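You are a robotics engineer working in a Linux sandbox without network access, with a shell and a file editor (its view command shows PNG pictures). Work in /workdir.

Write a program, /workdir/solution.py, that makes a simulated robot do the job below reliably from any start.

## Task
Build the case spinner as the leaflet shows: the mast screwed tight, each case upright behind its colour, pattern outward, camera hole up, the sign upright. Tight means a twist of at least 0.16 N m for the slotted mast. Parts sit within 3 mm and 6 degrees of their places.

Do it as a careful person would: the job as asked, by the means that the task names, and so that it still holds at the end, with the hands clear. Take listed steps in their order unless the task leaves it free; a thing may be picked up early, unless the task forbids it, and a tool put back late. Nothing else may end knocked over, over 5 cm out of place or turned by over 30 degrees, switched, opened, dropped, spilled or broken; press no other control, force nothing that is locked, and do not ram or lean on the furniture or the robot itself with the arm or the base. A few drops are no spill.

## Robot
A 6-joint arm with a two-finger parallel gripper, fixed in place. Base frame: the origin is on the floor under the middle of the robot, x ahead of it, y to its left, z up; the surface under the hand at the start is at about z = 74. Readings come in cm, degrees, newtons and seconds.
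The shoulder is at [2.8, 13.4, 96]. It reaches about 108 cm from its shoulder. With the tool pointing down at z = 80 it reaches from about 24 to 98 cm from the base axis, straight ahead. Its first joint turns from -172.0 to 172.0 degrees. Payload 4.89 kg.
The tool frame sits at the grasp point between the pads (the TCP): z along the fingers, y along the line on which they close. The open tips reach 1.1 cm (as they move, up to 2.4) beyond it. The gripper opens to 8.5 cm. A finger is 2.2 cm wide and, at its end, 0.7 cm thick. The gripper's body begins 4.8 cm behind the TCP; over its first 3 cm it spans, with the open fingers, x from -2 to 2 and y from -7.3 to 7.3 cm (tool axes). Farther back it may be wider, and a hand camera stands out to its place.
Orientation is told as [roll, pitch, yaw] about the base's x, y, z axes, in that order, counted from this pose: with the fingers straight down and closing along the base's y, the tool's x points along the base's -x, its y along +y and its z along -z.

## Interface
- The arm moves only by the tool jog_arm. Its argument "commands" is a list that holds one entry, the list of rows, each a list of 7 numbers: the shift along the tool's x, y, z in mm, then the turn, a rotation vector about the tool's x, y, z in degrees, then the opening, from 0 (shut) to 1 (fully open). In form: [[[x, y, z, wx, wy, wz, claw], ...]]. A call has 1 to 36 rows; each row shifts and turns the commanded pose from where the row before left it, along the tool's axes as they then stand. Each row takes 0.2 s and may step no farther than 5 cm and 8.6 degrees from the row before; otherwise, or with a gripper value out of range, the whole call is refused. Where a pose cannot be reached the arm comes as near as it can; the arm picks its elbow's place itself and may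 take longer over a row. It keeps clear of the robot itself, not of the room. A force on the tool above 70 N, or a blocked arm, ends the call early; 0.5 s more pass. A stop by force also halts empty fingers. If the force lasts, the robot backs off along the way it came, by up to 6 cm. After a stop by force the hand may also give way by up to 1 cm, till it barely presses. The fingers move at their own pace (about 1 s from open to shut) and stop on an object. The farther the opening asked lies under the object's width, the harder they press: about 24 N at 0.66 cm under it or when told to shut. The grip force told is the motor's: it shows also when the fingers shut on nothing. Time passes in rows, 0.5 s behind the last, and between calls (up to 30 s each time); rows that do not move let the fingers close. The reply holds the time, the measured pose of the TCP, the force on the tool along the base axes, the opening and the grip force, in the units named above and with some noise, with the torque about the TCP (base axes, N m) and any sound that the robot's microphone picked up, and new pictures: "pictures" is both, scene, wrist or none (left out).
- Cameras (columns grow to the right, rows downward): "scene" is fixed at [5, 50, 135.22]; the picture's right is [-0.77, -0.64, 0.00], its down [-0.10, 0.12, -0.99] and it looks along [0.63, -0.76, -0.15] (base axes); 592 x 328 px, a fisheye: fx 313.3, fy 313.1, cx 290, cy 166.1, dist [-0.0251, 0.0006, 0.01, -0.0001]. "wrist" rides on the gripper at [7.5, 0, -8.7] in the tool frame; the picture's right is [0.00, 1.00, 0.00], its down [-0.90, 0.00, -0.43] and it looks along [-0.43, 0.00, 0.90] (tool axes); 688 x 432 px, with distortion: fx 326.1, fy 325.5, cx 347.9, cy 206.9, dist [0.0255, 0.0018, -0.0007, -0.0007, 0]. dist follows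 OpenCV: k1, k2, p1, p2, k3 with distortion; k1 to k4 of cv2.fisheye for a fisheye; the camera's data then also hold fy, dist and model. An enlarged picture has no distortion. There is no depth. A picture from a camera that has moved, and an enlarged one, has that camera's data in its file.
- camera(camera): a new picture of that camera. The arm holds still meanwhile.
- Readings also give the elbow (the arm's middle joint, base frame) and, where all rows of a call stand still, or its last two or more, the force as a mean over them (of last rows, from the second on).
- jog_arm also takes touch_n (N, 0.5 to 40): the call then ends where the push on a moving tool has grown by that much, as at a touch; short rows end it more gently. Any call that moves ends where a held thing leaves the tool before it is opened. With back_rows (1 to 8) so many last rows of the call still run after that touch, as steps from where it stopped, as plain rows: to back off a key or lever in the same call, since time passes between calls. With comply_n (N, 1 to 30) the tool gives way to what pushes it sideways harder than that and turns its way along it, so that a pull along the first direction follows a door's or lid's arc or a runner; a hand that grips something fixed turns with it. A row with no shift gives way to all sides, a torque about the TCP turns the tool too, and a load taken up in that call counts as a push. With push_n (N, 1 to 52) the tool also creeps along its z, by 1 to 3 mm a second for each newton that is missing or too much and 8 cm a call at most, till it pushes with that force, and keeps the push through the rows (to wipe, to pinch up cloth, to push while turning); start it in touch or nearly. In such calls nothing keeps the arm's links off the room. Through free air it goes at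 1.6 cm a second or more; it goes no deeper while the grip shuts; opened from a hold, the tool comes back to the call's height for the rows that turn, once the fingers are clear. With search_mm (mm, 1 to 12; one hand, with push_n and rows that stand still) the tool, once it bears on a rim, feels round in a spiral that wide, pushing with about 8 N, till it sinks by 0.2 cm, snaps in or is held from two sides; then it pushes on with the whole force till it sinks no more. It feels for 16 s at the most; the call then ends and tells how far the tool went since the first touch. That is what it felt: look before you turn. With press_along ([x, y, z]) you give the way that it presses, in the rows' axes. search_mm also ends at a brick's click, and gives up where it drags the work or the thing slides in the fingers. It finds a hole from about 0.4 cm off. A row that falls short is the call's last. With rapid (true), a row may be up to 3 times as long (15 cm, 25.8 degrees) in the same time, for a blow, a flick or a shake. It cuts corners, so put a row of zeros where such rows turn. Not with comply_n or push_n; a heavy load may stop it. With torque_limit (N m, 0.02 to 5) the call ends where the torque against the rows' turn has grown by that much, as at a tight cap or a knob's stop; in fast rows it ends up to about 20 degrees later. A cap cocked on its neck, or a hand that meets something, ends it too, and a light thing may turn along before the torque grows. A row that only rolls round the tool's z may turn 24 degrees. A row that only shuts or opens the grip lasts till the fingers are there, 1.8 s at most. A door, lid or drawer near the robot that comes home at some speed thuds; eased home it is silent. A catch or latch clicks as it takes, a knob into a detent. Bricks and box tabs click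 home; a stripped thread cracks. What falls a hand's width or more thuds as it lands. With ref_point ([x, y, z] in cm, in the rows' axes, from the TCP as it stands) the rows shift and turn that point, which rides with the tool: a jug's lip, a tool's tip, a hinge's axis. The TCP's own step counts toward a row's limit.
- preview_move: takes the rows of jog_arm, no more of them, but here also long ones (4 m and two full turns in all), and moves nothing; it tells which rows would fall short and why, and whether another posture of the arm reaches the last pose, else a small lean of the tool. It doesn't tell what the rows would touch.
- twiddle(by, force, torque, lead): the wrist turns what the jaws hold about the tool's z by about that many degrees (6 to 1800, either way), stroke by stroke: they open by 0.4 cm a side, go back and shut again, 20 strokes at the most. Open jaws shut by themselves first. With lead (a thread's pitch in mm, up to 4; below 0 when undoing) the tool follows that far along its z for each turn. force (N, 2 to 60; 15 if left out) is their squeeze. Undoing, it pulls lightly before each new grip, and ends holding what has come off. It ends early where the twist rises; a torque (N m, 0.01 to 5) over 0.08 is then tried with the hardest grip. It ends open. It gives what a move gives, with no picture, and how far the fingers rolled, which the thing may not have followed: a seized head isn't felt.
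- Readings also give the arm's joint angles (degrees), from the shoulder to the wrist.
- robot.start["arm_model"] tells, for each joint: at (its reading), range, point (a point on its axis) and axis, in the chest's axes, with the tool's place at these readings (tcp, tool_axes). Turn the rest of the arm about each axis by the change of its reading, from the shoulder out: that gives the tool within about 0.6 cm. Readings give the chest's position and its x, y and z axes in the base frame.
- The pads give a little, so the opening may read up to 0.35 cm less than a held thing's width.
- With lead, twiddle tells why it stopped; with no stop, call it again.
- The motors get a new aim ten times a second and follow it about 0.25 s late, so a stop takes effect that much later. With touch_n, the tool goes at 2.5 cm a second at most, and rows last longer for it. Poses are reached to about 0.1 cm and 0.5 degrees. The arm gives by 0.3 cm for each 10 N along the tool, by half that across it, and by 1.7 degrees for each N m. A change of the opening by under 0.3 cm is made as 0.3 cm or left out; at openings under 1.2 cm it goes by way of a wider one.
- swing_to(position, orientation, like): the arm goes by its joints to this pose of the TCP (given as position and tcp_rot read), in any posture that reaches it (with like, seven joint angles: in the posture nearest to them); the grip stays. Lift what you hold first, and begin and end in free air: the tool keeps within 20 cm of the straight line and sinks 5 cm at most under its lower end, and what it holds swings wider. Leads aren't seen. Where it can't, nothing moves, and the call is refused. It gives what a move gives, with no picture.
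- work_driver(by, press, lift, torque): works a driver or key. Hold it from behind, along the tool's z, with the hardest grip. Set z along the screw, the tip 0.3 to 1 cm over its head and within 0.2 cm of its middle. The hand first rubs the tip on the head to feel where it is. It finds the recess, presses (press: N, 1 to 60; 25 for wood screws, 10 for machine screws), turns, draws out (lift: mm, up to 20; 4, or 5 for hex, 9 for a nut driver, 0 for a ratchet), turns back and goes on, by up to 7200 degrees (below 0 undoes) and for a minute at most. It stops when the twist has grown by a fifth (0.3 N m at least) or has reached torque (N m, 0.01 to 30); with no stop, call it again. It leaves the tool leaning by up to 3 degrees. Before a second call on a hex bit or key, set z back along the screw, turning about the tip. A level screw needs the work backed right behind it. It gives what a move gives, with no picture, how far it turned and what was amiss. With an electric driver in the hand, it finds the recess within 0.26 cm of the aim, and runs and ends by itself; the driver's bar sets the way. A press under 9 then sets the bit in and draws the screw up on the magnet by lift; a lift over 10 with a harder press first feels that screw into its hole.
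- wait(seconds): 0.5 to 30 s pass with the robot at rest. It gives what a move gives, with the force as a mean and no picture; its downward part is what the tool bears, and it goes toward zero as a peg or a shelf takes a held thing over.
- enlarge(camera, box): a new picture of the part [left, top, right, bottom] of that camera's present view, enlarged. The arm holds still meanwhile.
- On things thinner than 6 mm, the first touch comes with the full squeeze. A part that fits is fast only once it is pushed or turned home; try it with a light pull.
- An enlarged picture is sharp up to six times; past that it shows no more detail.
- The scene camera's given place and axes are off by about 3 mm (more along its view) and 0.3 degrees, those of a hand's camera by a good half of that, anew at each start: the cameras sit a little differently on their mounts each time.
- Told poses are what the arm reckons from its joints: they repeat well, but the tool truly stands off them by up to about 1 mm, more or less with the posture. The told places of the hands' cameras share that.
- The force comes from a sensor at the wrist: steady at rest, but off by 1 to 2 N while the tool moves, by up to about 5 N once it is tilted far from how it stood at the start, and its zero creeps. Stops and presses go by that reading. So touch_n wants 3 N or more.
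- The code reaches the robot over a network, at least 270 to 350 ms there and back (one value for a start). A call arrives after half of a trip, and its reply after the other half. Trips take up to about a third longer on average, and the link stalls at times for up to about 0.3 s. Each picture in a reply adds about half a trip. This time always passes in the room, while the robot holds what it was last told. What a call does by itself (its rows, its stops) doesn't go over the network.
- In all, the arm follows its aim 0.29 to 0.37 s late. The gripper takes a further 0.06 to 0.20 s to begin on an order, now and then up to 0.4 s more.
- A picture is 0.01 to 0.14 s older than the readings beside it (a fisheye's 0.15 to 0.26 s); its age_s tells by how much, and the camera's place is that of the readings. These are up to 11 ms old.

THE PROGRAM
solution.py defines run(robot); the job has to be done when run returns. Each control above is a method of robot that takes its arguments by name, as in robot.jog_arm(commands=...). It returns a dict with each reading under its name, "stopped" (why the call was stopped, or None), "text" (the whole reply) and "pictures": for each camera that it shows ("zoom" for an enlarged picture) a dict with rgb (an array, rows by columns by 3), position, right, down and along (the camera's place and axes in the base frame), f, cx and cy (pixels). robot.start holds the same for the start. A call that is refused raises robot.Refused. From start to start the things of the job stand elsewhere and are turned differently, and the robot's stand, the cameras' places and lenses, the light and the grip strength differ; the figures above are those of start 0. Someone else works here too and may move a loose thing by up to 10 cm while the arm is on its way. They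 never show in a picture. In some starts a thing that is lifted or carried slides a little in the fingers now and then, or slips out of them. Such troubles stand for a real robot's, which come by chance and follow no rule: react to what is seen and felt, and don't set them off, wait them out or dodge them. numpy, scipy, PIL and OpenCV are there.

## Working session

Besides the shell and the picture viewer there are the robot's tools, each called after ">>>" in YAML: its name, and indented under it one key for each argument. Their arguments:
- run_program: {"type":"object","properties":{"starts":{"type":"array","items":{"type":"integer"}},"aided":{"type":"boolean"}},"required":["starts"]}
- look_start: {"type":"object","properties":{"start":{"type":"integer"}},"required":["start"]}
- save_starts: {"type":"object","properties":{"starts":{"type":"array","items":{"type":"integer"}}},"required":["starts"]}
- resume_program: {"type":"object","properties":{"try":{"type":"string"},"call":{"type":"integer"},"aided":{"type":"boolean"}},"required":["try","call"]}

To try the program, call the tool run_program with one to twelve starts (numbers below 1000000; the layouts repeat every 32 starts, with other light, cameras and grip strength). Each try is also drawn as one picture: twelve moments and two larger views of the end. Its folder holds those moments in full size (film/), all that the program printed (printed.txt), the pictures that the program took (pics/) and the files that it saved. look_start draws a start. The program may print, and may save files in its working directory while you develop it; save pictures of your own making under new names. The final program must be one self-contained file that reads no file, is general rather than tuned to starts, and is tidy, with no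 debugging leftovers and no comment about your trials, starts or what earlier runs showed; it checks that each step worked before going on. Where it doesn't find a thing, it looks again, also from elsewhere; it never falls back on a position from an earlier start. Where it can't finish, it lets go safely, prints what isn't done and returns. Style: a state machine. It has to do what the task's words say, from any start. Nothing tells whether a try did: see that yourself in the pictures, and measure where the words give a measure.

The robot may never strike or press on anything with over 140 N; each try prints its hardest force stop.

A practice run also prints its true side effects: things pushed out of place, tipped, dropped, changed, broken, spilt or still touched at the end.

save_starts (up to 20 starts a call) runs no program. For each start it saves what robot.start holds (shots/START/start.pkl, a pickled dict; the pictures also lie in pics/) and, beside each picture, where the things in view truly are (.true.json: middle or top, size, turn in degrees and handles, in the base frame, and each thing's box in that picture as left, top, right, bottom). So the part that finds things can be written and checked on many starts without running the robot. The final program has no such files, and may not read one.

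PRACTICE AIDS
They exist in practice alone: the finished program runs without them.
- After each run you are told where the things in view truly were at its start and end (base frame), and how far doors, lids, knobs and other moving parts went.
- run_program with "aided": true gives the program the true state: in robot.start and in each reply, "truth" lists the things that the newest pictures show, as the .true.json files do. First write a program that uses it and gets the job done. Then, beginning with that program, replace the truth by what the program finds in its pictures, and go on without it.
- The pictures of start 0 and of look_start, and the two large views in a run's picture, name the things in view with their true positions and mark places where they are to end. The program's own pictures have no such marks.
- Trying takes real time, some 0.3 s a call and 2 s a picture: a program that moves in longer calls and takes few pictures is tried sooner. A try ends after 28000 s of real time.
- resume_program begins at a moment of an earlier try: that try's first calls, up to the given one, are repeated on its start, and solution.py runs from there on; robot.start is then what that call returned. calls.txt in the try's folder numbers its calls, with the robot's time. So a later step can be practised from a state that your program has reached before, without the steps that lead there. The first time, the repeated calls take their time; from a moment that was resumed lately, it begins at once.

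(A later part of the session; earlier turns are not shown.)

```bash
cd /workdir && tail -n 140 src/60_plan.py
```

```text
        reserve, last, _ = self.kinematics.solve(tools)
        for offset in offsets:
            beside = tools.copy()
            beside[:, :3, 3] += offset
            reserve = np.minimum(reserve, self.kinematics.solve(beside)[0])
        lean = np.degrees(np.arccos(np.clip(-tools[:, 2, 2], -1, 1)))
        cost = 0.015 * lean + 0.25 * np.maximum(4 - reserve, 0) + 0.003 * np.abs(last)
        return np.where((reserve < 0) | (lean > 63) | (np.abs(tools[:, 2, 1]) > 0.35), math.inf, cost)

    def strain_at_goal(self, tools, rise):
        return self.strain(tools, [(rise + SAG) * UP, RETREAT * way_off(tools)])

    def plans(self, thing, goals, rise, is_building=True):
        """Ways to take a thing to one of some poses, coming down from a rise above it; the cheapest first.

        The costs of tightness at both ends are slow to find, so they are added only as a way comes up in the queue.
        """
        grasps = [grasp for grasp in GRASPS[thing.kind] if grasp.can_build or not is_building]
        holds = np.array([grasp.tool for grasp in grasps])
        picks = thing.pose @ holds
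        costs = self.strain(picks, [LIFT * UP, -APPROACH * picks[:, :3, 2]])
        costs += [grasp.cost + 0.5 * self.failures[grasp] for grasp in grasps]
        costs = costs + np.reshape([self.strain_at_goal(goal @ holds, rise) for goal in goals], (-1, len(costs)))
        at_pick = functools.cache(lambda h: self.tightness(grasps[h], thing.pose, thing, -picks[h, :3, 2]))
        queue = sorted((cost, 0, g, h) for (g, h), cost in np.ndenumerate(costs) if cost < math.inf)
        tried = 0
        while queue:
            cost, known, g, h = heapq.heappop(queue)
            if known == 2:
                yield Plan(thing, grasps[h], goals[g], rise, cost)
            elif known == 0 or tried < 400:
                cost += self.tightness(grasps[h], goals[g], thing, way_off(goals[g] @ holds[h])) if known else at_pick(h)
                tried += known
                if cost < math.inf:
                    heapq.heappush(queue, (cost, known + 1, g, h))

    def free_places(self, thing, rests):
        """Poses on the most open parts of the mat or, for a case or the sign, in the empty racks."""
        if thing.kind.rack:
            others = [other for other in self.obstacles(thing) if other.kind in NEEDED]
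            racks = [rack.pose for rack in self.world.every(thing.kind.rack)
                     if all(other.distance(carry(rack.pose, 2 * UP)) > 1.5 for other in others)]
            return [rack @ turn(z=yaw) @ thing.kind.rests['upright'] for rack in racks for yaw in (0, 180)]
        mat = self.world.the(MAT)
        spots = carry(mat.pose, np.mgrid[-10:8.1:2, -34:34.1:2, 1:2].reshape(3, -1).T * (1, 1, MAT_THICKNESS))
        room = np.min([other.distance(spots + height * UP) for other in self.obstacles(thing) if other is not mat for height in (0.5, 3)], axis=0)
        costs = 0.3 * np.maximum(13 - room, 0) + 0.01 * np.linalg.norm(spots - thing.middle, axis=1)
        chosen = []
        for i in np.argsort(costs):
            if len(chosen) < 5 and room[i] > thing.kind.half[0] + 1 and all(math.dist(spots[i], spots[j]) > 5 for j in chosen):
                chosen.append(i)
        return [shift(*spots[i]) @ turn(z=yaw) @ thing.kind.rests[rest] for i in chosen for rest in rests for yaw in range(0, 360, 30)]

    def detour(self, thing, goals, rise):
        """A plan that sets a thing down, upright if it can, where it can be taken on to the next better rest."""
        ladder = [['upright'], [rest for rest in thing.kind.rests if rest.endswith('end')], [thing.rest]]
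        is_building = True
        for rests in filter(None, ladder):
            places = self.free_places(thing, rests)
            for plan in itertools.islice(self.plans(thing, places, set_down_rise(thing), False), 12):
                before, thing.pose = thing.pose, plan.goal
                can_go_on = any(self.plans(thing, goals, rise, is_building))
                thing.pose = before
                if can_go_on:
                    return plan
            goals, rise, is_building = places, set_down_rise(thing), False
        return None

    def cost_at(self, thing, grasp, goal, rise):
        """The cost of putting a thing that is held to a goal."""
        tool = goal @ grasp.tool
        return self.strain_at_goal(tool[None], rise)[0] + self.tightness(grasp, goal, thing, way_off(tool))

    def way_back(self, thing, grasp):
        """A plan that sets a thing that is held down on a free place."""
        rise = set_down_rise(thing)
        plans = [Plan(thing, grasp, goal, rise, self.cost_at(thing, grasp, goal, rise) + (0 if goal[2, 2] > 0.9 else 5))
                 for goal in self.free_places(thing, thing.kind.rests)]
        if all(plan.cost == math.inf for plan in plans):
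            raise Trouble(f'there is no place to set the {thing.kind.name} down')
        return min(plans, key=lambda plan: plan.cost)

    def viewpoint(self, target, yaw, tilt, distance, camera):
        """A pose in reach and in free air from which the camera sees a point about as asked, or None."""
        options = itertools.product((0, -25, 25, -50, 50, -80, 80, 180), (1, 0.6, 1.3, 0.2), (0, 5, -4, 11))
        for swing, share, farther in sorted(options, key=lambda o: abs(o[0]) / 25 + 3 * abs(o[1] - 1) + abs(o[2]) / 6):
            tool = turn(z=yaw + swing) @ turn(y=12 - tilt * share) @ pose(POINTING_DOWN)
            sight = (turn(z=yaw + swing) @ turn(y=-tilt * share))[:3, :3] @ -UP
            tool = shift(*(target - (distance + farther) * sight - carry(tool, camera.mount[:3, 3]))) @ tool
            if self.kinematics.reserve(tool) > 1.5 and self.clearances([tool], FULL_OPENING, self.obstacles()).min() > 2.5:
                return tool
        return None

    def is_open(self, a, b, width, obstacles, load):
        """Tells whether the straight way from a to b is in reach and no tighter than it has to be; least, if it is plumb."""
        tools = np.array([a] + self.kinematics.between(a, b, 2.0, 8.0))
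        reserve = self.kinematics.solve(tools)[0]
        if reserve.min() < min(0.0, reserve[0] - 0.1):
            return False
        gaps = self.clearances(tools, width, obstacles, load)
        if np.abs(a - b)[:2].max() < 1e-3:
            return bool((gaps.min(1) > np.minimum(0.3, gaps[:, 0] - 0.1)).all())
        return bool((gaps[:, 1:].min(1) > np.clip(gaps[:, [0, -1]].min(1) - 0.15, 0.5, 1.5)).all())

    def route(self, start, goal, width, held=None, grasp=None):
        """Waypoints that lead up from a pose, across above the loose things, and down to another pose."""
        obstacles, load = self.obstacles(held), None if held is None else carry(inverse(grasp.tool), held.kind.body)
        is_open = functools.partial(self.is_open, width=width, obstacles=obstacles, load=load)
        depth = max(tool[2, 3] - (centres[0, :, 2] - radii).min()
                    for tool in (start, goal) for centres, radii in [self.balls(tool[None], width, load)])
        is_short = math.dist(start[:2, 3], goal[:2, 3]) < 4 and gap(start, goal)[1] < 15
        lowest = max(start[2, 3], goal[2, 3]) if is_short else TABLE_TOP + (7 if held else 9) + depth
        for rise in range(0, 24, 3):
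            first, last = (shift(z=max(0.0, lowest + rise - tool[2, 3])) @ tool for tool in (start, goal))
            if is_open(first, last) and is_open(start, first) and is_open(goal, last):
                return [first, last, goal]
        way = self.way_round(start, goal, is_open, lambda tool: self.clearances([tool], width, obstacles, load).min() > 1.2)
        waypoints, here = [], 0
        while here < len(way) - 1:
            here = next(there for there in range(len(way) - 1, here, -1) if there == here + 1 or is_open(way[here], way[there]))
            waypoints.append(way[here])
        return waypoints

    def way_round(self, start, goal, is_open, is_roomy):
        """Grows ways from both ends, first straight up and then by steps at random, until two of them can be joined."""
        trees = [[[end]] + [[end, above] for above in (shift(z=rise) @ end for rise in (1.5, 3, 6, 9)) if is_open(end, above)]
                 for end in (start, goal)]
        for attempt in range(2000):
            ways, others = trees[attempt % 2], trees[1 - attempt % 2]
            way = ways[self.random.integers(len(ways))]
            step = self.random.normal((-1, 0, 1, 0, 0, 0), (4, 4, 3, 8, 8, 25)) * self.random.uniform(0.4, 1.6)
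            attitude = self.kinematics.attitude(way[-1]) + step[3:]
            tool = tool_pose(way[-1][:3, 3] + step[:3], attitude[2], attitude[:2])
            if self.kinematics.reserve(tool) > 0.5 and is_roomy(tool) and is_open(way[-1], tool):
                ways.append(way + [tool])
                for other in (min(others, key=lambda other: np.dot(gap(other[-1], tool), (1, 0.15))), others[-1]):
                    if is_open(tool, other[-1]):
                        joined = ways[-1] + other[::-1]
                        return joined[::-1] if attempt % 2 else joined
        raise Trouble('no free way was found')
```

```bash
cd /workdir && cat src/70_job.py; cat dev/trace.py
```

```text
# --------------------------------------------------------------------------
# The job
# --------------------------------------------------------------------------

TWIST = 0.25            # N m, with a margin over the 0.16 that count as tight
MOST_SETBACKS = 10
# Views of the table as (point seen, from the mat's middle; yaw; tilt; distance):
SURVEY_VIEWS = (((-6, 28), 0, 30, 42), ((-4, 26), -90, 10, 42), ((-2, -4), -90, 10, 42), ((-6, -8), 0, 30, 42),
                ((-6, -34), 0, 30, 42), ((-4, -20), 90, 10, 42), ((0, -40), 90, 20, 42))
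FOOT_VIEWS = (((0, 0), 130, 12, 30), ((0, 0), 45, 25, 30), ((0, 0), -45, 25, 40), ((0, 0), -130, 12, 30))
# Where a part is tried next if it does not go in:
CASE_NUDGES = [shift(x, y) for x, y in ((0, 0), (0, 0.15), (0, -0.15), (0.4, 0), (-0.4, 0), (0, 0.3), (0, -0.3))]
SIGN_NUDGES = [turn(z=angle) for angle in (0, 0, 1.5, -1.5, 3, -3)]


class Step:
    """A part's place on the part of an earlier step, and how far above that place it is lined up."""

    def __init__(self, name, kind, base, place, rise, turns=(0,)):
        self.name, self.kind, self.base, self.place, self.rise, self.turns = name, kind, base, place, rise, turns
        self.part = None

    def seats(self):
        return [self.base.part.pose @ self.place @ turn(z=angle) for angle in self.turns]

    def nearest_seat(self, where):
        seats = self.seats()
        if len(seats) > 2:
            return seats[0] @ turn(z=heading((inverse(seats[0]) @ where)[:3, 0]))
        return min(seats, key=lambda seat: gap(seat, where)[1])

    def at_rest(self, where):
        """The pose that the part takes when it is let go in its nearest seat: a case leans on its holder's front."""
        return self.nearest_seat(where) @ (shift(y=0.09) @ turn(x=3) if self.base.kind is HOLDER else np.eye(4))

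    def holds(self, thing):
        """Tells whether a part is near enough to its seat."""
        seat = self.nearest_seat(thing.pose)
        x, y, z = (inverse(seat) @ thing.pose)[:3, 3]
        return not thing.is_lost and math.hypot(x, y) < 0.25 and -0.6 < z < 0.3 and gap(seat, thing.pose)[1] < 5.5


def leaflet_stages():
    """The leaflet's pictures in their order; the steps within one may come in any order."""
    def on_post(kind, height):
        return Step(f'the {kind.name} on the post', kind, foot, shift(z=height), STUD_TOP + 1.0 - height, range(0, 360, 30))

    foot = Step('the foot on the mat', FOOT, None, None, 0)
    ring, disc = on_post(RING, FOOT_TOP), on_post(DISC, FOOT_TOP + RING_HEIGHT)
    collar, mast = on_post(COLLAR, FOOT_TOP + RING_HEIGHT + DISC_HEIGHT), on_post(MAST, SHOULDER)
    holders = [Step(f'the holder behind {colour}', HOLDER, disc,
                    turn(z=90 * side) @ shift(PEG_CIRCLE, 0, DISC_PLATE) @ turn(z=90), PEG_HEIGHT + 1.2)
               for side, colour in enumerate(COLOURS)]
    cases = [Step(f'the {colour} case in its holder', CASES[colour], holder, shift(z=HOLDER_FLOOR),
                  HOLDER_FRONT - HOLDER_FLOOR + 1.5) for colour, holder in zip(COLOURS, holders)]
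    sign = Step('the sign in the slot', SIGN, mast, shift(z=MAST_HEIGHT - SLOT_DEPTH), SLOT_DEPTH + 1.0, (0, 180))
    return [[foot], [ring], [disc], [collar], [mast], holders, cases, [sign]]


class State(enum.Enum):
    """Each state's value names the method of Job that does its work and gives the next state."""
    SURVEY = 'survey'
    CHOOSE = 'choose'
    SEARCH = 'search'
    REACH = 'reach'
    TAKE = 'take'
    CARRY = 'carry'
    LOWER = 'lower'
    TIGHTEN = 'tighten'
    RELEASE = 'release'
    CHECK = 'check'
    REVIEW = 'review'
    RECOVER = 'recover'
    GIVE_UP = 'give_up'
    END = 'end'


class Job:
    """The state machine."""

    def __init__(self, robot):
        self.robot, self.arm, self.world = robot, Arm(robot), World()
        self.planner = Planner(self.world, self.arm.kinematics)
        self.camera = Camera(robot.start['pictures']['wrist'], self.arm.told)
        self.stages = leaflet_stages()
        self.steps = [step for stage in self.stages for step in stage]
        self.step = None        # the step at hand; none while a part is only moved aside
        self.plan = None
        self.marks = None       # on the case or the sign in the hand
        self.way_out = None     # the free pose from which the hand went in close
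        self.is_carrying = False
        self.is_in_doubt = False    # something went wrong since what is built was last looked over
        self.setbacks = 0

    def run(self):
        state = State.SURVEY
        while state is not State.END:
            try:
                state = getattr(self, state.value)()
            except Exception as trouble:
                print(f'Trouble in state {state.name}: {trouble}')
                self.setbacks += 1
                if state is State.GIVE_UP:
                    state = State.END
                else:
                    state = State.RECOVER if self.setbacks < MOST_SETBACKS + 3 else State.GIVE_UP

    # Means that the states share

    def due(self):
        """The open steps of the first stage that is not finished."""
        return next(filter(None, ([step for step in stage if step.part is None] for stage in self.stages)), [])

    def go(self, *waypoints, **options):
        why = self.arm.move(*waypoints, **options)
        self.check_grip()
        if why:
            raise Trouble(f'the arm was stopped: {why}')

    def check_grip(self):
        if self.is_carrying:
            thing, grasp = self.plan.thing, self.plan.grasp
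            thing.pose = self.arm.tool @ inverse(grasp.tool)
            if self.arm.width < 0.5 * grasp.width or 'left the tool' in self.arm.reading['text']:
                self.is_carrying, thing.is_lost = False, True
                raise Trouble(f'the {thing.kind.name} slipped out of the fingers')

    def travel(self, goal):
        if self.is_carrying:
            thing, grasp = self.plan.thing, self.plan.grasp
            self.go(*self.planner.route(self.arm.aim, goal, grasp.width, thing, grasp), stride=2.5, swing=6.0)
        else:
            self.go(*self.planner.route(self.arm.aim, goal, max(self.arm.width, self.arm.opening)))

    def look(self):
        view = View(self.robot.camera(camera='wrist')['pictures']['wrist'], self.camera, self.arm.told, self.arm.width)
        self.arm.agree_with(view.tool)
        return view

    def look_from(self, sights):
        """Views for each (point, yaw, tilt, distance) that the arm can look along."""
        views = []
        for sight in sights:
            tool = self.planner.viewpoint(*sight, self.camera)
            if tool is not None:
                self.travel(tool)
                self.arm.set_opening(FULL_OPENING)
                views.append(self.look())
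        if not views:
            raise Trouble('there is no place to look from')
        return views

    def look_round(self, point, yaws, distance=28):
        side = 1 if self.arm.kinematics.attitude(self.arm.aim)[2] > 0 else -1
        return self.look_from([(point, side * yaw, 28, distance) for yaw in yaws])

    def look_over_mat(self, sights):
        middle = self.world.the(MAT).middle
        return self.look_from([(middle + (*spot, 1.6), *angles) for spot, *angles in sights])

    def let_go(self):
        """Opens the fingers and takes them off the part."""
        away = way_off(self.arm.aim)
        self.is_carrying, self.way_out = False, shift(*RETREAT * away) @ self.arm.aim
        self.arm.set_opening(max(self.arm.opening, self.plan.grasp.opening))
        self.go(shift(*3 * away) @ self.arm.aim, stride=1.0)
        self.go(self.way_out, stride=2.0)
        self.way_out = None

    def measure_grip(self, view):
        """Finds the part in the hand; one that has slid in the fingers is from now on held as it is."""
        plan, thing = self.plan, self.plan.thing
        guesses = [Thing(thing.kind, view.tool @ turn(y=swing) @ inverse(plan.grasp.tool)) for swing in (0, -10, 10)]
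        firm = self.world.fit(guesses[0], [view], GRIPPED, thing, frame=view.tool, reaches=(0.4, 0.2, 0.1))
        if self.marks:
            slid = self.marks.slid_pose(plan.grasp.tool, view)
        else:
            fit = max((self.world.fit(guess, [view], SLID, thing, frame=view.tool, reaches=(1.5, 0.8, 0.4, 0.2, 0.1))
                       for guess in guesses), key=lambda fit: fit.all_round)
            slid = fit.pose if fit.all_round > max(firm.all_round + 0.1, WELL_SEEN) else None
        thing.pose = firm.pose
        if slid is not None:
            thing.pose, plan.grasp.tool = slid, inverse(slid) @ view.tool
            if self.step and self.planner.cost_at(thing, plan.grasp, plan.goal, plan.rise) == math.inf:
                raise Trouble(f'the {thing.kind.name} cannot be put in as it is held')

    def follow_goal(self, view):
        """Brings the place of the step at hand up to date."""
        base = self.step.base.part
        place = inverse(base.pose) @ self.plan.goal
        if self.step.kind is not DISC and not self.world.follow_spinner([view]):
            raise Trouble('the spinner is not where it was')
        if base.kind is MAST:
            self.world.follow(base, [view], BUILT_IN, reaches=(0.5, 0.25, 0.12))
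        self.plan.goal = base.pose @ place

    def above_goal(self, margin=0.0):
        """The part's pose when it is lined up, or with a margin for a slide; a case keeps off its holder's tall wall."""
        aside = 0.3 + 0.4 * margin if self.step and self.step.base.kind is HOLDER else 0.0
        return shift(z=self.plan.rise + margin) @ self.plan.goal @ shift(y=-aside)

    def line_up(self, nudge):
        """Measures the part in the hand and its place in one picture, and moves it right above that."""
        for _ in range(4):
            view = self.look()
            self.measure_grip(view)
            if self.step:
                self.follow_goal(view)
            now, wanted = self.plan.thing.pose, self.above_goal() @ nudge
            distance, angle = gap(now, wanted)
            if angle < 0.7:
                wanted[:3, :3] = now[:3, :3]
            self.go(wanted @ inverse(now) @ self.arm.aim, stride=1.0, swing=3.0)
            if distance < 0.2 and angle < 1.5:
                return

    def feel_way_down(self):
        """Lowers the lined-up part to a little under its goal at most; tells whether it came to bear on something."""
        way = (self.plan.goal - self.above_goal())[:3, 3]
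        return self.arm.feel(shift(*way[:2], -0.8) @ self.arm.aim, shift(*way - 0.7 * UP) @ self.arm.aim,
                             force=4 if self.plan.thing.kind.rack else 6, stride=0.2)

    def height(self):
        """How far the part in the hand is above its goal."""
        self.check_grip()
        return self.plan.thing.pose[2, 3] - self.plan.goal[2, 3]

    def locate(self, step, thing):
        """Finds a part in or near its seat from two sides, and if need be from more, or takes it for lost; gives the views."""
        world, views = self.world, []
        thing.pose, thing.is_lost = step.at_rest(thing.pose), False
        for yaws in ((55, -55), (100, 0, -100)):
            views += self.look_round(carry(thing.pose, (0, 0, 1.5 * thing.kind.half[2])), yaws)
            world.follow_spinner(views)
            seat = step.at_rest(thing.pose)
            fit = world.fit(Thing(thing.kind, seat), views, SEATED, thing, frame=seat, reaches=(0.8, 0.4, 0.2, 0.12))
            if fit.support >= WELL_SEEN and step.holds(fit.thing):
                break
        else:
            guesses = [Thing(thing.kind, shift(z=rise) @ seat) for rise in (0, 1, 2.5, 4.5)]
            fit = max([fit] + [world.fit(guess, views, GUESSED, thing) for guess in guesses], key=lambda fit: fit.support)
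        thing.pose, thing.is_lost = fit.pose, fit.support < WELL_SEEN
        return views

    def accept(self, step, thing):
        thing.pose, thing.base, step.part = step.at_rest(thing.pose), step.base.part, thing
        print(f'Done: {step.name}')

    def reopen(self, step):
        """Makes a step due again, and those that build on it."""
        print(f'No longer in its place: {step.name}')
        for later in self.steps:
            if later.base is step and later.part:
                later.part.is_lost = True
                self.reopen(later)
        step.part.base, step.part = None, None

    # The states

    def survey(self):
        """Finds the mat, learns the camera's errors from the foot and the disc, and finds the parts."""
        world = self.world
        for x, y in ((62, 11), (66, -15), (66, 37), (52, 11), (78, 11)):
            if not world.every(MAT):
                views = self.look_from([(np.array([x, y, TABLE_TOP]), 0, 24, 55)])
                self.camera.learn_tint(views[0])
                world.search(MAT, views, (45, -50), (100, 70), least=0.3)
        wide, near = self.look_over_mat(SURVEY_VIEWS), self.look_over_mat(FOOT_VIEWS)
        self.camera.learn_mount(wide + near)
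        world.search_table([FOOT, DISC], wide)
        for thing in map(world.the, (MAT, FOOT, DISC)):
            thing.pose = world.grounded(thing, thing).pose
        adjust([world.the(FOOT), world.the(DISC)], wide + near, world.things, LEVEL, camera=self.camera)
        world.follow(world.the(MAT), wide, LEVEL)
        world.search_table(world.missing(), wide)
        world.find_peg(wide + near)
        self.steps[0].part = world.the(FOOT)
        return State.SEARCH if world.missing() else State.CHOOSE

    def choose(self):
        """Plans the easiest of the steps that are due, or else a move that makes one of them possible."""
        pairs = [(step, thing) for step in self.due() for thing in self.world.loose(step.kind)]
        for step, thing in pairs:
            if step.holds(thing) and thing.kind is not MAST:
                self.accept(step, thing)
                return State.CHOOSE
        if self.due() and self.setbacks >= MOST_SETBACKS:
            return State.GIVE_UP
        if (self.due() and not pairs) or any(thing.is_lost for thing in self.world.things):
            return State.SEARCH
        if self.is_in_doubt or not self.due():
            return State.REVIEW
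        options = [(plan, step) for step, thing in pairs
                   for plan in itertools.islice(self.planner.plans(thing, step.seats(), step.rise), 1)]
        if options:
            self.plan, self.step = min(options, key=lambda option: option[0].cost)
            return State.REACH
        for step, thing in pairs:
            self.plan, self.step = self.planner.detour(thing, step.seats(), step.rise), None
            if self.plan:
                return State.REACH
        for _, thing in pairs:
            thing.is_lost = True
        raise Trouble(f'there is no way to put {self.due()[0].name}')

    def search(self):
        """Looks for lost parts in their seats and round where they were, and then all over the table from new sides."""
        world = self.world
        for thing in [thing for thing in world.things if thing.is_lost]:
            spot = np.array([*thing.middle[:2], TABLE_TOP + 2])
            for step in self.due():
                if thing.is_lost and step.kind is thing.kind and math.dist(spot[:2], step.seats()[0][:2, 3]) < 5:
                    self.locate(step, thing)
            if thing.is_lost:
                views = self.look_from([(spot, yaw, tilt, 40) for yaw, tilt in ((-80, 20), (0, 30), (80, 20))])
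                world.search(thing.kind, views, spot[:2] - 18, spot[:2] + 18)
        if world.missing():
            vary = self.planner.random.uniform
            sights = [(spot + vary(-5, 5, 2), yaw + vary(-40, 40), vary(10, 35), vary(34, 46)) for spot, yaw, _, _ in SURVEY_VIEWS]
            world.search_table(world.missing(), self.look_over_mat(sights))
        world.things = [thing for thing in world.things if not thing.is_lost]
        if self.due() and not any(world.loose(step.kind) for step in self.due()):
            raise Trouble(f'the {self.due()[0].kind.name} cannot be found')
        return State.CHOOSE

    def reach(self):
        """Brings the hand over the part, and makes sure that it lies as it was planned."""
        thing, grasp = self.plan.thing, self.plan.grasp
        planned = thing.pose
        hover = planned @ grasp.tool @ shift(z=-APPROACH)
        yaw = self.arm.kinematics.attitude(hover)[2]
        views = self.look_from([(thing.middle, yaw - math.copysign(70, yaw), 28, 28)])
        if self.planner.clearances([hover], FULL_OPENING, self.planner.obstacles()).min() < 1.5:
            self.arm.set_opening(grasp.opening)
        self.travel(hover)
        views.append(self.look())
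        fit = self.world.recognise(thing, views)
        if fit.support < WELL_SEEN or self.world.fit(fit.thing, views[-1:], SEATED, thing, reaches=(0.2,)).support < 0.3:
            thing.is_lost = True
            raise Trouble(f'the {thing.kind.name} is not where it was')
        thing.pose = fit.pose
        if np.linalg.norm(carry(planned, thing.kind.corners) - carry(thing.pose, thing.kind.corners), axis=1).max() > 0.7:
            return State.CHOOSE
        return State.TAKE

    def take(self):
        """Puts the fingers round the part, looks whether it is still there, shuts them and lifts it."""
        thing, grasp = self.plan.thing, self.plan.grasp
        tool = thing.pose @ grasp.tool
        self.way_out = tool @ shift(z=-APPROACH)
        self.arm.set_opening(grasp.opening)
        self.go(self.way_out, tool @ shift(z=-7), stride=2.0)
        if self.arm.feel(tool, force=6):
            raise Trouble(f'the fingers met something on their way to the {thing.kind.name}')
        view = self.look()
        if not self.world.follow(thing, [view], AT_HAND, reaches=(0.5, 0.25, 0.12)):
            thing.is_lost = True
            raise Trouble(f'the {thing.kind.name} is not between the fingers')
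        if self.step and thing.kind is MAST and gap(thing.pose, self.plan.goal)[0] < 1.0:
            return State.TIGHTEN
        self.arm.set_opening(0.0)
        if self.arm.width < 0.5 * grasp.width or abs(self.arm.width - grasp.width) > 0.45:
            raise Trouble(f'the fingers did not shut on the {thing.kind.name}')
        off = inverse(view.tool) @ thing.pose @ grasp.tool
        grasp.tool = grasp.tool @ shift(-off[0, 3], 0, -off[2, 3])
        self.marks = Marks(thing.kind, grasp.tool, self.look()) if thing.kind.rack else None
        self.is_carrying, self.way_out = True, None
        self.go(shift(z=LIFT) @ self.arm.aim, stride=0.8)
        return State.CARRY

    def carry(self):
        self.travel(self.above_goal(SAG) @ self.plan.grasp.tool)
        return State.LOWER

    def lower(self):
        """Lowers the part till it bears on something; where that is not yet its place, it feels round or tries again."""
        kind = self.plan.thing.kind
        is_case, is_on_post = kind.rack is CASE_RACK, self.step is not None and self.step.base.kind is FOOT
        home = 0.9 if is_case or kind is MAST else 0.45
        for attempt, nudge in enumerate(CASE_NUDGES if is_case else SIGN_NUDGES if kind is SIGN else [np.eye(4)] * 4):
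            self.line_up(nudge)
            self.way_out = self.arm.aim
            is_borne = self.feel_way_down()
            if self.height() > home:
                self.measure_grip(self.look())
            if self.height() > home and not is_case and (is_on_post or (self.step and attempt > 0)):
                self.arm.press_down(12, 3)
            if is_borne and self.height() < home:
                return State.TIGHTEN if is_on_post and kind is MAST else State.RELEASE
            self.go(self.way_out, stride=1.0)
        raise Trouble(f'the {kind.name} does not go into its place')

    def tighten(self):
        """Turns the mast down its thread until the twist has risen to what is asked."""
        plan = self.plan
        self.is_carrying, self.way_out, plan.thing.pose = False, shift(z=RETREAT) @ self.arm.aim, plan.goal
        distance, angle = gap(plan.grasp.tool, plan.chosen.tool)
        if distance > 0.4 or angle > 1.5:
            self.arm.set_opening(plan.grasp.opening)
            self.go(shift(z=THREAD_LENGTH) @ plan.goal @ plan.chosen.tool, stride=1.0, swing=3.0)
        for _ in range(4):
            self.arm.call('twiddle', by=1800, force=20, torque=TWIST, lead=THREAD_PITCH)
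            self.arm.opening, why = self.arm.width, self.arm.reading['stopped']
            if why:
                break
        if 'rose to the torque' not in str(why):
            self.let_go()
            raise Trouble(f'the mast did not get tight: {why}')
        return State.RELEASE

    def release(self):
        self.plan.thing.pose = self.plan.goal
        self.let_go()
        return State.CHECK if self.step else State.CHOOSE

    def check(self):
        """Looks whether the part sits in its place, and whether the loose things are still in theirs."""
        thing, step, foot = self.plan.thing, self.step, self.world.the(FOOT)
        stand = foot.pose
        views = self.locate(step, thing)
        if not step.holds(thing):
            raise Trouble(f'{step.name} is not as it should be')
        if thing.kind is MAST:
            thing.pose = thing.pose @ turn(z=slot_heading(views, step.at_rest(thing.pose) @ shift(z=MAST_HEIGHT)))
        self.accept(step, thing)
        if gap(stand, foot.pose)[0] < 0.25:
            self.world.move(foot, stand)    # as it was measured from right above, which is truer
        self.world.check_loose_things(views)
        return State.CHOOSE

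    def review(self):
        """Looks whether what was built still holds; a step whose part has left its place becomes due again."""
        views = self.look_round(self.world.the(FOOT).middle + 6 * UP, (80, 0, -80), 36)
        if not self.world.follow_spinner(views):
            raise Trouble('the spinner cannot be made out')
        for step in self.steps[1:]:
            if step.part and self.world.is_gone(step.part, views):
                self.locate(step, step.part)
                if not step.holds(step.part):
                    self.reopen(step)
        self.is_in_doubt = False
        if self.due():
            self.world.check_loose_things(views)
            return State.CHOOSE
        print('The case spinner is built.')
        return State.END

    def recover(self):
        """Backs the hand away; a part that it still holds is set down."""
        if self.steps[0].part is None:
            return State.SURVEY
        way_out, self.way_out, self.is_in_doubt = self.way_out, None, True
        if self.plan:
            self.planner.failures[self.plan.chosen] += 1
            if not self.is_carrying and self.arm.opening == 0:
                self.arm.set_opening(self.plan.grasp.opening)
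        if way_out is not None:
            self.go(way_out, stride=1.0)
        if self.is_carrying:
            self.plan, self.step = self.planner.way_back(self.plan.thing, self.plan.grasp), None
            return State.CARRY
        return State.CHOOSE

    def give_up(self):
        """Says what is not done, stands what the hand holds on whatever is under it, and lifts the hand clear."""
        print('Not done:', ', '.join(step.name for step in self.steps if step.part is None))
        if self.is_carrying:
            self.arm.feel(shift(z=TABLE_TOP + 2 - self.arm.aim[2, 3]) @ self.arm.aim, force=4)
        if self.plan:
            self.let_go()
        return State.END


def run(robot):
    Job(robot).run()

np.set_printoptions(suppress=True, linewidth=220, precision=2)
DEV = dict(calls=0, truth=[], snaps=[], job=None, indent='')
def log(*a):
    with open('log.txt', 'a') as f: builtins.print(*a, file=f)
def print(*a):
    log('>>', *a)
    if not str(a[0]).startswith('Done'): builtins.print(*[str(x)[:160] for x in a])
def dump(tag, **more):
    DEV['snaps'].append(dict(tag=tag, call=DEV['calls'], **more, **snapshot(DEV['job'])))
    with open('snaps.pkl', 'ab') as f: pickle.dump(DEV['snaps'].pop(), f)
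KNOWN = ('joints allow', 'joints allow a turn', 'fingers rolled', 'taken', 'time', 'position', 'tcp_rot', 'wrist_', 'width', 'grasp_force', 'joint angles', 'elbow', 'chest', 'mean force', 'stop', 'strokes', 'picture', 'wrist', 'truth')
class Proxy:
    def __init__(s, robot): s.robot, s.start, s.Refused = robot, robot.start, robot.Refused
    def __getattr__(s, name):
        def f(**k):
            r = getattr(s.robot, name)(**k); DEV['calls'] += 1
            if r.get('truth') and r.get('pictures'): DEV['truth'] = r['truth']
            if r.get('stopped') or name not in ('jog_arm', 'camera', 'enlarge') or 'touch_n' in k or 'push_n' in k:
                log(f"    [{DEV['calls']}] {name} t={r['time']:.0f} p={r['position']} F={r['wrist_force']} w={r['width']}", (r.get('stopped') or '').replace('the force on the tool changed by as much as was asked', 'TOUCH').split('; the commanded')[0][:200],
                    [l for l in r['text'].split('\n') if l.strip() and not l.strip().startswith(KNOWN)] or '')
            elif any(l.strip() and not l.strip().startswith(KNOWN) for l in r['text'].split('\n')): log(f"    [{DEV['calls']}]", [l[:200] for l in r['text'].split('\n') if l.strip() and not l.strip().startswith(KNOWN)])
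            return r
        return f
def terr(thing):
    t = nearest_truth(thing, DEV['truth'])
    if not t or thing.kind is MAT: return ''
    ref = [x for x in DEV['truth'] if x['name'] == 'spinner foot']
    dy = '' if thing.kind.period == 0 else ' dyaw %.1f' % wrap(heading(thing.pose[:3, 0]) - t['yaw'] - (90 if thing.kind is DISC else 0))
    return f"err {thing.middle - t['centre']}{dy} tilt {angle_between(thing.pose[:3, 2], UP):.1f}/{t['tilt']}"
def _wrap_state(name):
    inner = getattr(Job, name)
    def f(job):
        log(f"{name.upper()} call={DEV['calls']} t={job.arm.reading['time']:.0f} cpu={_time.process_time():.0f}")
        dump(name)
        try: r = inner(job)
        except (Trouble, job.robot.Refused): raise
        except Exception: log(traceback.format_exc()); raise
        if name == 'choose' and r is State.REACH:
            p = job.plan; tool = p.thing.pose @ p.grasp.tool
            log(f"  plan {job.step.name if job.step else 'DETOUR ' + p.thing.kind.name} cost={p.cost:.1f} from {p.thing.middle} {p.thing.rest} att={job.arm.kinematics.attitude(tool)} to att={job.arm.kinematics.attitude(p.goal @ p.grasp.tool)} tcp={p.grasp.tool[:3, 3]} w={p.grasp.width} open={p.grasp.opening:.1f}")
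        if name == 'take': log(f'  width {job.arm.width}')
        if name in ('survey', 'search'):
            log('  missing', [k.name for k in job.world.missing()], 'cam', job.camera.error[:3, 3], rotation_vector(job.camera.error[:3, :3]))
        return r
    setattr(Job, name, f)
for _s in State:
    if _s is not State.END: _wrap_state(_s.value)
_look = Job.look
def look(job, *a, **k):
    v = _look(job, *a, **k); dump('look'); return v
Job.look = look
_fit = World.fit
NAMES = {id(v): k for k, v in globals().items() if isinstance(v, tuple) and len(v) == 6 and k.isupper()}
def fit(world, thing, views, spread, *a, **o):
    import sys
    f = _fit(world, thing, views, spread, *a, **o); caller = sys._getframe(1).f_code.co_name
    if caller in ('follow', 'follow_spinner', 'reach', 'locate') or (caller == 'is_gone' and f.count > 30 and f.support < 0.45):
        fr = o.get('frame', thing.pose); d = inverse(fr) @ f.pose @ inverse(thing.pose) @ fr
        log(f"  fit[{DEV['calls']}] {thing.kind.name} {NAMES.get(id(spread))} {'SITS ' * (caller == 'locate')}{'GONE? ' * (caller == 'is_gone')}s={f.support:.2f} n={f.count} d={d[:3, 3]} r={rotation_vector(d[:3, :3]).round(1)} {terr(f.thing)}")
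    if 'frame' in o and caller != 'locate': DEV.setdefault('grips', []).append(f)
    return f
World.fit = fit
_grip = Job.measure_grip
def measure_grip(job, view):
    DEV['grips'] = []; p = job.plan; nominal = Thing(p.thing.kind, view.tool @ inverse(p.grasp.tool)); before = p.grasp.tool
    try: _grip(job, view)
    finally:
        firm = DEV['grips'][0]; slid = max(DEV['grips'][1:] or [firm], key=lambda f: f.all_round)
        if job.marks: slid = copy.copy(firm); slid.pose, slid.all_round = DEV['mark']
        rel = lambda f: (lambda d: f"{f.all_round:.2f} d={d[:3, 3]} r={rotation_vector(d[:3, :3]).round(1)}")(inverse(view.tool) @ f.pose @ inverse(nominal.pose) @ view.tool)
        t = nearest_truth(nominal, DEV['truth'])
        tr = '' if not t else f"true {(t['centre'] - nominal.middle) @ view.tool[:3, :3]} tilt {t['tilt']}"
        log(f"  grip[{DEV['calls']}] w={job.arm.width} firm {rel(firm)} | {'SLID' if p.grasp.tool is not before else 'slid'} {rel(slid)} | {tr}")
Job.measure_grip = measure_grip
_scores = Marks.scores
def scores(m, poses, view):
    r = _scores(m, poses, view); DEV['mark'] = poses[r.argmax()], r.max(); return r
Marks.scores = scores
_height = Job.height
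def height(job):
    r = _height(job)
    if DEV.get('h') != DEV['calls']: log(f'  height {r:.2f} off={(job.plan.thing.pose - job.plan.goal)[:2, 3]}')
    DEV['h'] = DEV['calls']; return r
Job.height = height
_slot = slot_heading
def slot_heading(views, top):
    r = _slot(views, top); t = [x for x in DEV['truth'] if x['name'] == 'slotted mast']
    log(f"  slot {wrap(2 * (r + heading(top[:3, 0]))) / 2:.1f} true {t and t[0]['yaw']}"); return r
_take = Job.take
def take(job):
    log('  at pick:', terr(job.plan.thing)); return _take(job)
Job.take = take
RESUME = None
def run(robot):
    job = DEV['job'] = Job(Proxy(robot))
    if RESUME:
        import base64
        s = pickle.loads(base64.b64decode(RESUME)); restore(job, s); DEV['calls'] = s['call']
        job.survey = lambda: State(s['tag'])
    job.run()
    log(f"END t={job.arm.reading['time']:.0f} cpu={_time.process_time():.0f} setbacks={job.setbacks}")
```

View /workdir/start0/pics/000_scene.png

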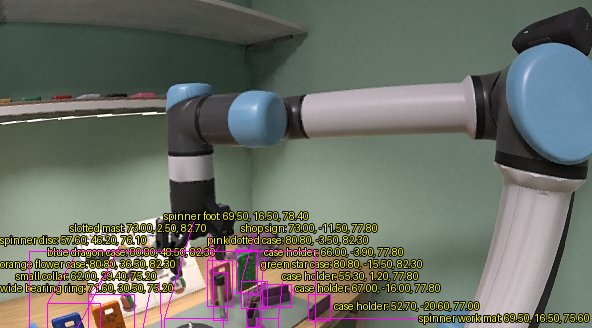

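```bash
cd /workdir && ls runs | tail -30; ls runs/015_start98; cat tmp/rv.py; cat tmp/common.py | head -80; cat tmp/st.py; cat dev/truth.py dev/snap.py
```

```text
011_start61
012_start12
012_start17
012_start4
012_start7
013_start0
013_start17
013_start18
013_start22
013_start4
013_start7
014_start64
014_start65
014_start68
014_start71
014_start72
014_start74
014_start76
014_start83
014_start86
014_start95
015_start105
015_start109
015_start112
015_start122
015_start123
015_start125
015_start98
015_start99
016_start112
calls.txt
film
film.png
log.txt
pics
printed.txt
snaps.pkl
solution.py
exec(open('/workdir/tmp/common.py').read()); exec(open('/workdir/dev/snap.py').read())
import json,os,functools
class Rb:
    class Refused(Exception): pass
    start=pickle.load(open('/workdir/shots/0/start.pkl','rb'))
@functools.cache
def snaps(run):
    out=[]
    with open(f'/workdir/runs/{run}/snaps.pkl','rb') as f:
        while True:
            try: out.append(pickle.load(f))
            except EOFError: return out
def picture(run,call):
    P=sorted((p for p in glob.glob(f'/workdir/runs/{run}/pics/*.png') if '/000_' not in p),key=lambda p:int(os.path.basename(p).split('_')[0]))
    L=[s['call'] for s in snaps(run) if s['tag']=='look']
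    p=P[L.index(call)-len(L)]
    d=json.load(open(p[:-4]+'.json')); d['rgb']=cv2.imread(p)[...,::-1]
    return d
def job_at(run,call,tag='look'):
    s=[s for s in snaps(run) if s['call']==call and s['tag']==tag][0]
    job=Job(Rb()); restore(job,s); return job,s
def at(run,call):
    job,s=job_at(run,call)
    v=View(picture(run,call),job.camera,s['told'],s['width'])
    if job.is_carrying: job.plan.thing.pose=v.tool@inverse(job.plan.grasp.tool)
    return job,v
def looks(run,tag):
    """calls of looks made in a state"""
    out=[]; cur=None
    for s in snaps(run):
        if s['tag']!='look': cur=s['tag']
        elif cur==tag: out.append(s['call'])
    return out
if __name__=='__main__':
    sc=int(sys.argv[1]); ims=[]
    for a in sys.argv[2:]:
        run,call=a.split(':'); raw=call.endswith('r'); job,v=at(run,int(call.rstrip('r')))
        T=[t for t in job.world.things if not t.is_lost]
        im=draw(v,[] if raw else T,T,sc=sc); cv2.putText(im,a,(5,20),0,0.6,(0,255,255),2); ims.append(im)
    sheet(ims,2 if sc==1 else 1)
import glob, pickle, numpy as np, cv2, sys, time
SRC=''.join(open(p).read() for p in sorted(glob.glob('/workdir/src/*.py')))
exec(compile(SRC,'src','exec'))
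exec(open('/workdir/dev/truth.py').read())
STARTS=[33,35,43,45,46,54,61]
def load(s): return pickle.load(open(f'/workdir/runs/011_start{s}/data.pkl','rb'))
np.set_printoptions(suppress=True,linewidth=220,precision=2)
def views_of(D):
    S=D['shots']; cam=Camera(S['over']['pic'],S['over']['tool'])
    V={n:View(s['pic'],cam,s['tool'],s['width']) for n,s in S.items() if n!='up'}
    cam.learn_tint(V['over']); cam.learn_mount(list(V.values()))
    return cam,V
def draw(view,things,others=None,reach=0.3,sc=2):
    im=cv2.resize(np.clip(view.rgb,0,255).astype(np.uint8)[...,::-1],None,fx=sc,fy=sc,interpolation=cv2.INTER_CUBIC)
    edge=cv2.morphologyEx(cv2.resize(view.clear,None,fx=sc,fy=sc),cv2.MORPH_GRADIENT,np.ones((2,2)))>0; im[edge]=(255,255,0)
    for t in things:
        m=Match(t,view,[o for o in (others or things) if o is not t],reach)
        if not len(m.points): continue
        for p,h in zip(view.project(carry(t.pose,m.points)),m.hits()):
            cv2.circle(im,tuple(np.round((p+.5)*sc-.5).astype(int).tolist()),1,(0,255,0) if h>.5 else (0,0,255),-1)
    return np.ascontiguousarray(im[::-1,::-1])
NOM=pose(np.array([[0,1,0],[-np.cos(np.radians(25.49)),0,-np.sin(np.radians(25.49))],[-np.sin(np.radians(25.49)),0,np.cos(np.radians(25.49))]]).T,(7.5,0,-8.7))
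def zoom_view(path,tint,width=8.5):
    r=pickle.load(open(path,'rb')); p=list(r['pictures'].values())[-1]; T=told_place(p)@inverse(NOM)
    cam=Camera(p,T); cam.tint=tint; return View(p,cam,T,width),r.get('truth')
def racks(things):
    out=[]
    for t in things:
        if t.kind in CASES.values() or t.kind is SIGN:
            out.append(Thing(SIGN_RACK if t.kind is SIGN else CASE_RACK, shift(*t.pose[:2,3],74.8)@turn(z=heading(t.pose[:3,0]))))
    return out
def wire(im,view,thing,sc,col=(255,0,255)):
    im=np.ascontiguousarray(im[::-1,::-1])
    for so in thing.kind.solids:
        P=(view.project(carry(thing.pose,so.points))+.5)*sc-.5
        cv2.polylines(im,[cv2.convexHull(P.astype(np.float32)).round().astype(np.int32)],True,col,1)
    return np.ascontiguousarray(im[::-1,::-1])
def calibrated(st):
    D=load(st); cam,V=views_of(D)
    G=[t for t in map(truth_thing,D['truth']) if t]; R=racks(G)
    f=[t for t in G if t.kind is FOOT][0]; before=f.middle
    adjust([t for t in G if t.kind in (FOOT,DISC)],list(V.values()),G+R,LEVEL,camera=cam)
    for t in G+R:
        if t.kind not in (FOOT,DISC): t.pose=shift(*(f.middle-before)*[1,1,0])@t.pose
    return D,cam,V,G,R
def crop(view,things,others,thing,size=340,sc=None,reach=.3):
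    px=view.project(carry(thing.pose,thing.kind.corners)); c=(px.max(0)+px.min(0))/2; ext=(px.max(0)-px.min(0)).max()+16
    sc=sc or max(1,int(size/ext+.5)); im=draw(view,things,others,reach,sc)[::-1,::-1]
    im=np.pad(im,((1500,1500),(1500,1500),(0,0))); u,v=(np.clip(c,-100,800)*sc+1500).astype(int)
    return np.ascontiguousarray(im[v-size//2:v+size//2,u-size//2:u+size//2][::-1,::-1])
def sheet(ims,cols=4,path='/workdir/tmp/a.png'):
    while len(ims)%cols: ims.append(ims[0]*0)
    cv2.imwrite(path,np.vstack([np.hstack(ims[i:i+cols]) for i in range(0,len(ims),cols)]))
import sys,re,glob
"""st.py RUNPREFIX [all]: one line per step that was not plain"""
sq=lambda s: re.sub(r'\[ ','[',re.sub(' +',' ',s)).replace(' ]',']').replace('0.','.')
for d in sorted(glob.glob(f'/workdir/runs/{sys.argv[1]}*')):
    print('==',d.split('/')[-1]); cur=''; odd=False; last=''
    def flush():
        if cur and (odd or len(sys.argv)>2): print(cur)
    for l in open(d+'/log.txt'):
        l=l.rstrip()
        if l.startswith('  plan'):
            flush(); odd='DETOUR' in l; nh=0
            cur=re.sub(r'the | on the post| behind| in its holder| in the slot','',l[7:l.index(' cost')])+' c'+re.search(r'cost=(\S+)',l)[1]+(' W' if 'w=0.3' in l else '')
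        elif l.startswith('TAKE'): cur+=' @'+re.search(r'call=(\d+)',l)[1]
        elif l.startswith('  grip'):
            t=re.search(r'true (\[.*?\]) tilt (\S+)',l); big=t and max(abs(float(x)) for x in t[1][1:-1].split())>0.3
            if 'SLID' in l or big: odd=True; cur+=f" g{l[7:l.index(']')]}:"+sq(l.split('|')[1] if 'SLID' in l else '')+('true'+sq(t[1])+t[2] if t else '')
        elif l.startswith('  height'): cur+=' h'+l.split()[1]; nh+=1; odd|=nh>1
        elif 'SITS' in l:
            m=re.search(r'SITS (s=\S+) n=\d+ d=(\[.*?\]) r=(\[.*?\])',l); cur+=' '+sq(' '.join(m.groups())); odd|=float(m[1][2:])<.6
        elif 'GONE?' in l: cur+=' gone?'+l[6:l.index('SEATED')]+re.search(r's=\S+',l)[0]; odd=True
        elif l.startswith('  slot'): cur+=l[1:]
        elif 'Trouble' in l or 'No longer' in l:
            if l!=last: cur+=' !!'+l.split('state ')[-1][:60]
            last=l; odd=True
        elif l.startswith('    [') and 'heard' in l: cur+=' {'+l[5:l.index(']')]+re.search(r"heard([^']*)",l)[1]+'}'; odd=True
        elif l.startswith('END') or 'Traceback' in l or 'Error' in l: flush(); cur=''; print(l)
    flush()

def truth_thing(t):
    """Thing from a truth record (dev only)"""
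    n, c, yaw, tilt = t['name'], np.array(t['centre'], float), t.get('yaw', 0), t.get('tilt', 0)
    if n == 'spinner foot': return Thing(FOOT, shift(c[0], c[1], 74.8))
    if n == 'spinner work mat': return Thing(MAT, shift(c[0], c[1], 74.0))
    kind = {'wide bearing ring': RING, 'small collar': COLLAR, 'spinner disc': DISC, 'slotted mast': MAST, 'case holder': HOLDER, 'shop sign': SIGN}.get(n)
    if n.endswith(' case'):
        kind = CASES[n.split()[0]]; R = turn(z=yaw) @ turn(x=tilt - 90)
    elif kind is None: return None
    elif kind is DISC: R = turn(z=yaw + 90)
    else: R = turn(z=yaw)
    return Thing(kind, shift(*c) @ R @ shift(*-kind.centre)) if (tilt < 3 or n.endswith(' case')) else None

TRUE_NAMES = {'ring': 'wide bearing ring', 'collar': 'small collar', 'disc': 'spinner disc', 'mast': 'slotted mast', 'holder': 'case holder', 'sign': 'shop sign', 'foot': 'spinner foot', 'mat': 'spinner work mat', 'blue case': 'blue dragon case', 'pink case': 'pink dotted case', 'green case': 'green star case', 'orange case': 'orange flower case'}
def nearest_truth(thing, truth):
    c = [t for t in truth if t['name'] == TRUE_NAMES.get(thing.kind.name)]
    return min(c, key=lambda t: math.dist(t['centre'], thing.middle)) if c else None

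import pickle, builtins, time as _time, traceback
KINDS = dict(mat=MAT, foot=FOOT, ring=RING, collar=COLLAR, disc=DISC, mast=MAST, holder=HOLDER, peg=MAST_PEG, crack=CASE_RACK, srack=SIGN_RACK, sign=SIGN, **CASES)
def kind_key(k): return [n for n in KINDS if KINDS[n] is k][0]
def snapshot(job):
    T = job.world.things
    ix = lambda t: T.index(t) if t in T else None
    p = job.plan
    return dict(things=[(kind_key(t.kind), t.pose.copy(), ix(t.base), t.is_lost) for t in T], parts=[ix(s.part) for s in job.steps],
                cam=(job.camera.mount, job.camera.error, job.camera.tint), carrying=job.is_carrying, way_out=job.way_out, step=job.steps.index(job.step) if job.step else None,
                plan=None if p is None or ix(p.thing) is None else (ix(p.thing), dict(vars(p.grasp)), p.goal, p.rise, p.cost),
                arm=(job.arm.aim, job.arm.offset, job.arm.opening), told=job.arm.told, width=job.arm.width, time=job.arm.reading['time'])
def restore(job, s):
    T = job.world.things; T[:] = [Thing(KINDS[k], p) for k, p, _, _ in s['things']]
    for t, (_, _, b, lost) in zip(T, s['things']): t.base, t.is_lost = (None if b is None else T[b]), lost
    for st, i in zip(job.steps, s['parts']): st.part = None if i is None else T[i]
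    job.camera.mount, job.camera.error, job.camera.tint = s['cam']
    job.is_carrying, job.way_out, job.step = s['carrying'], s['way_out'], None if s['step'] is None else job.steps[s['step']]
    if s['plan']:
        g = Grasp.__new__(Grasp); vars(g).update(s['plan'][1]); job.plan = Plan(T[s['plan'][0]], g, *s['plan'][2:])
    job.arm.aim, job.arm.offset, job.arm.opening = s['arm']
```

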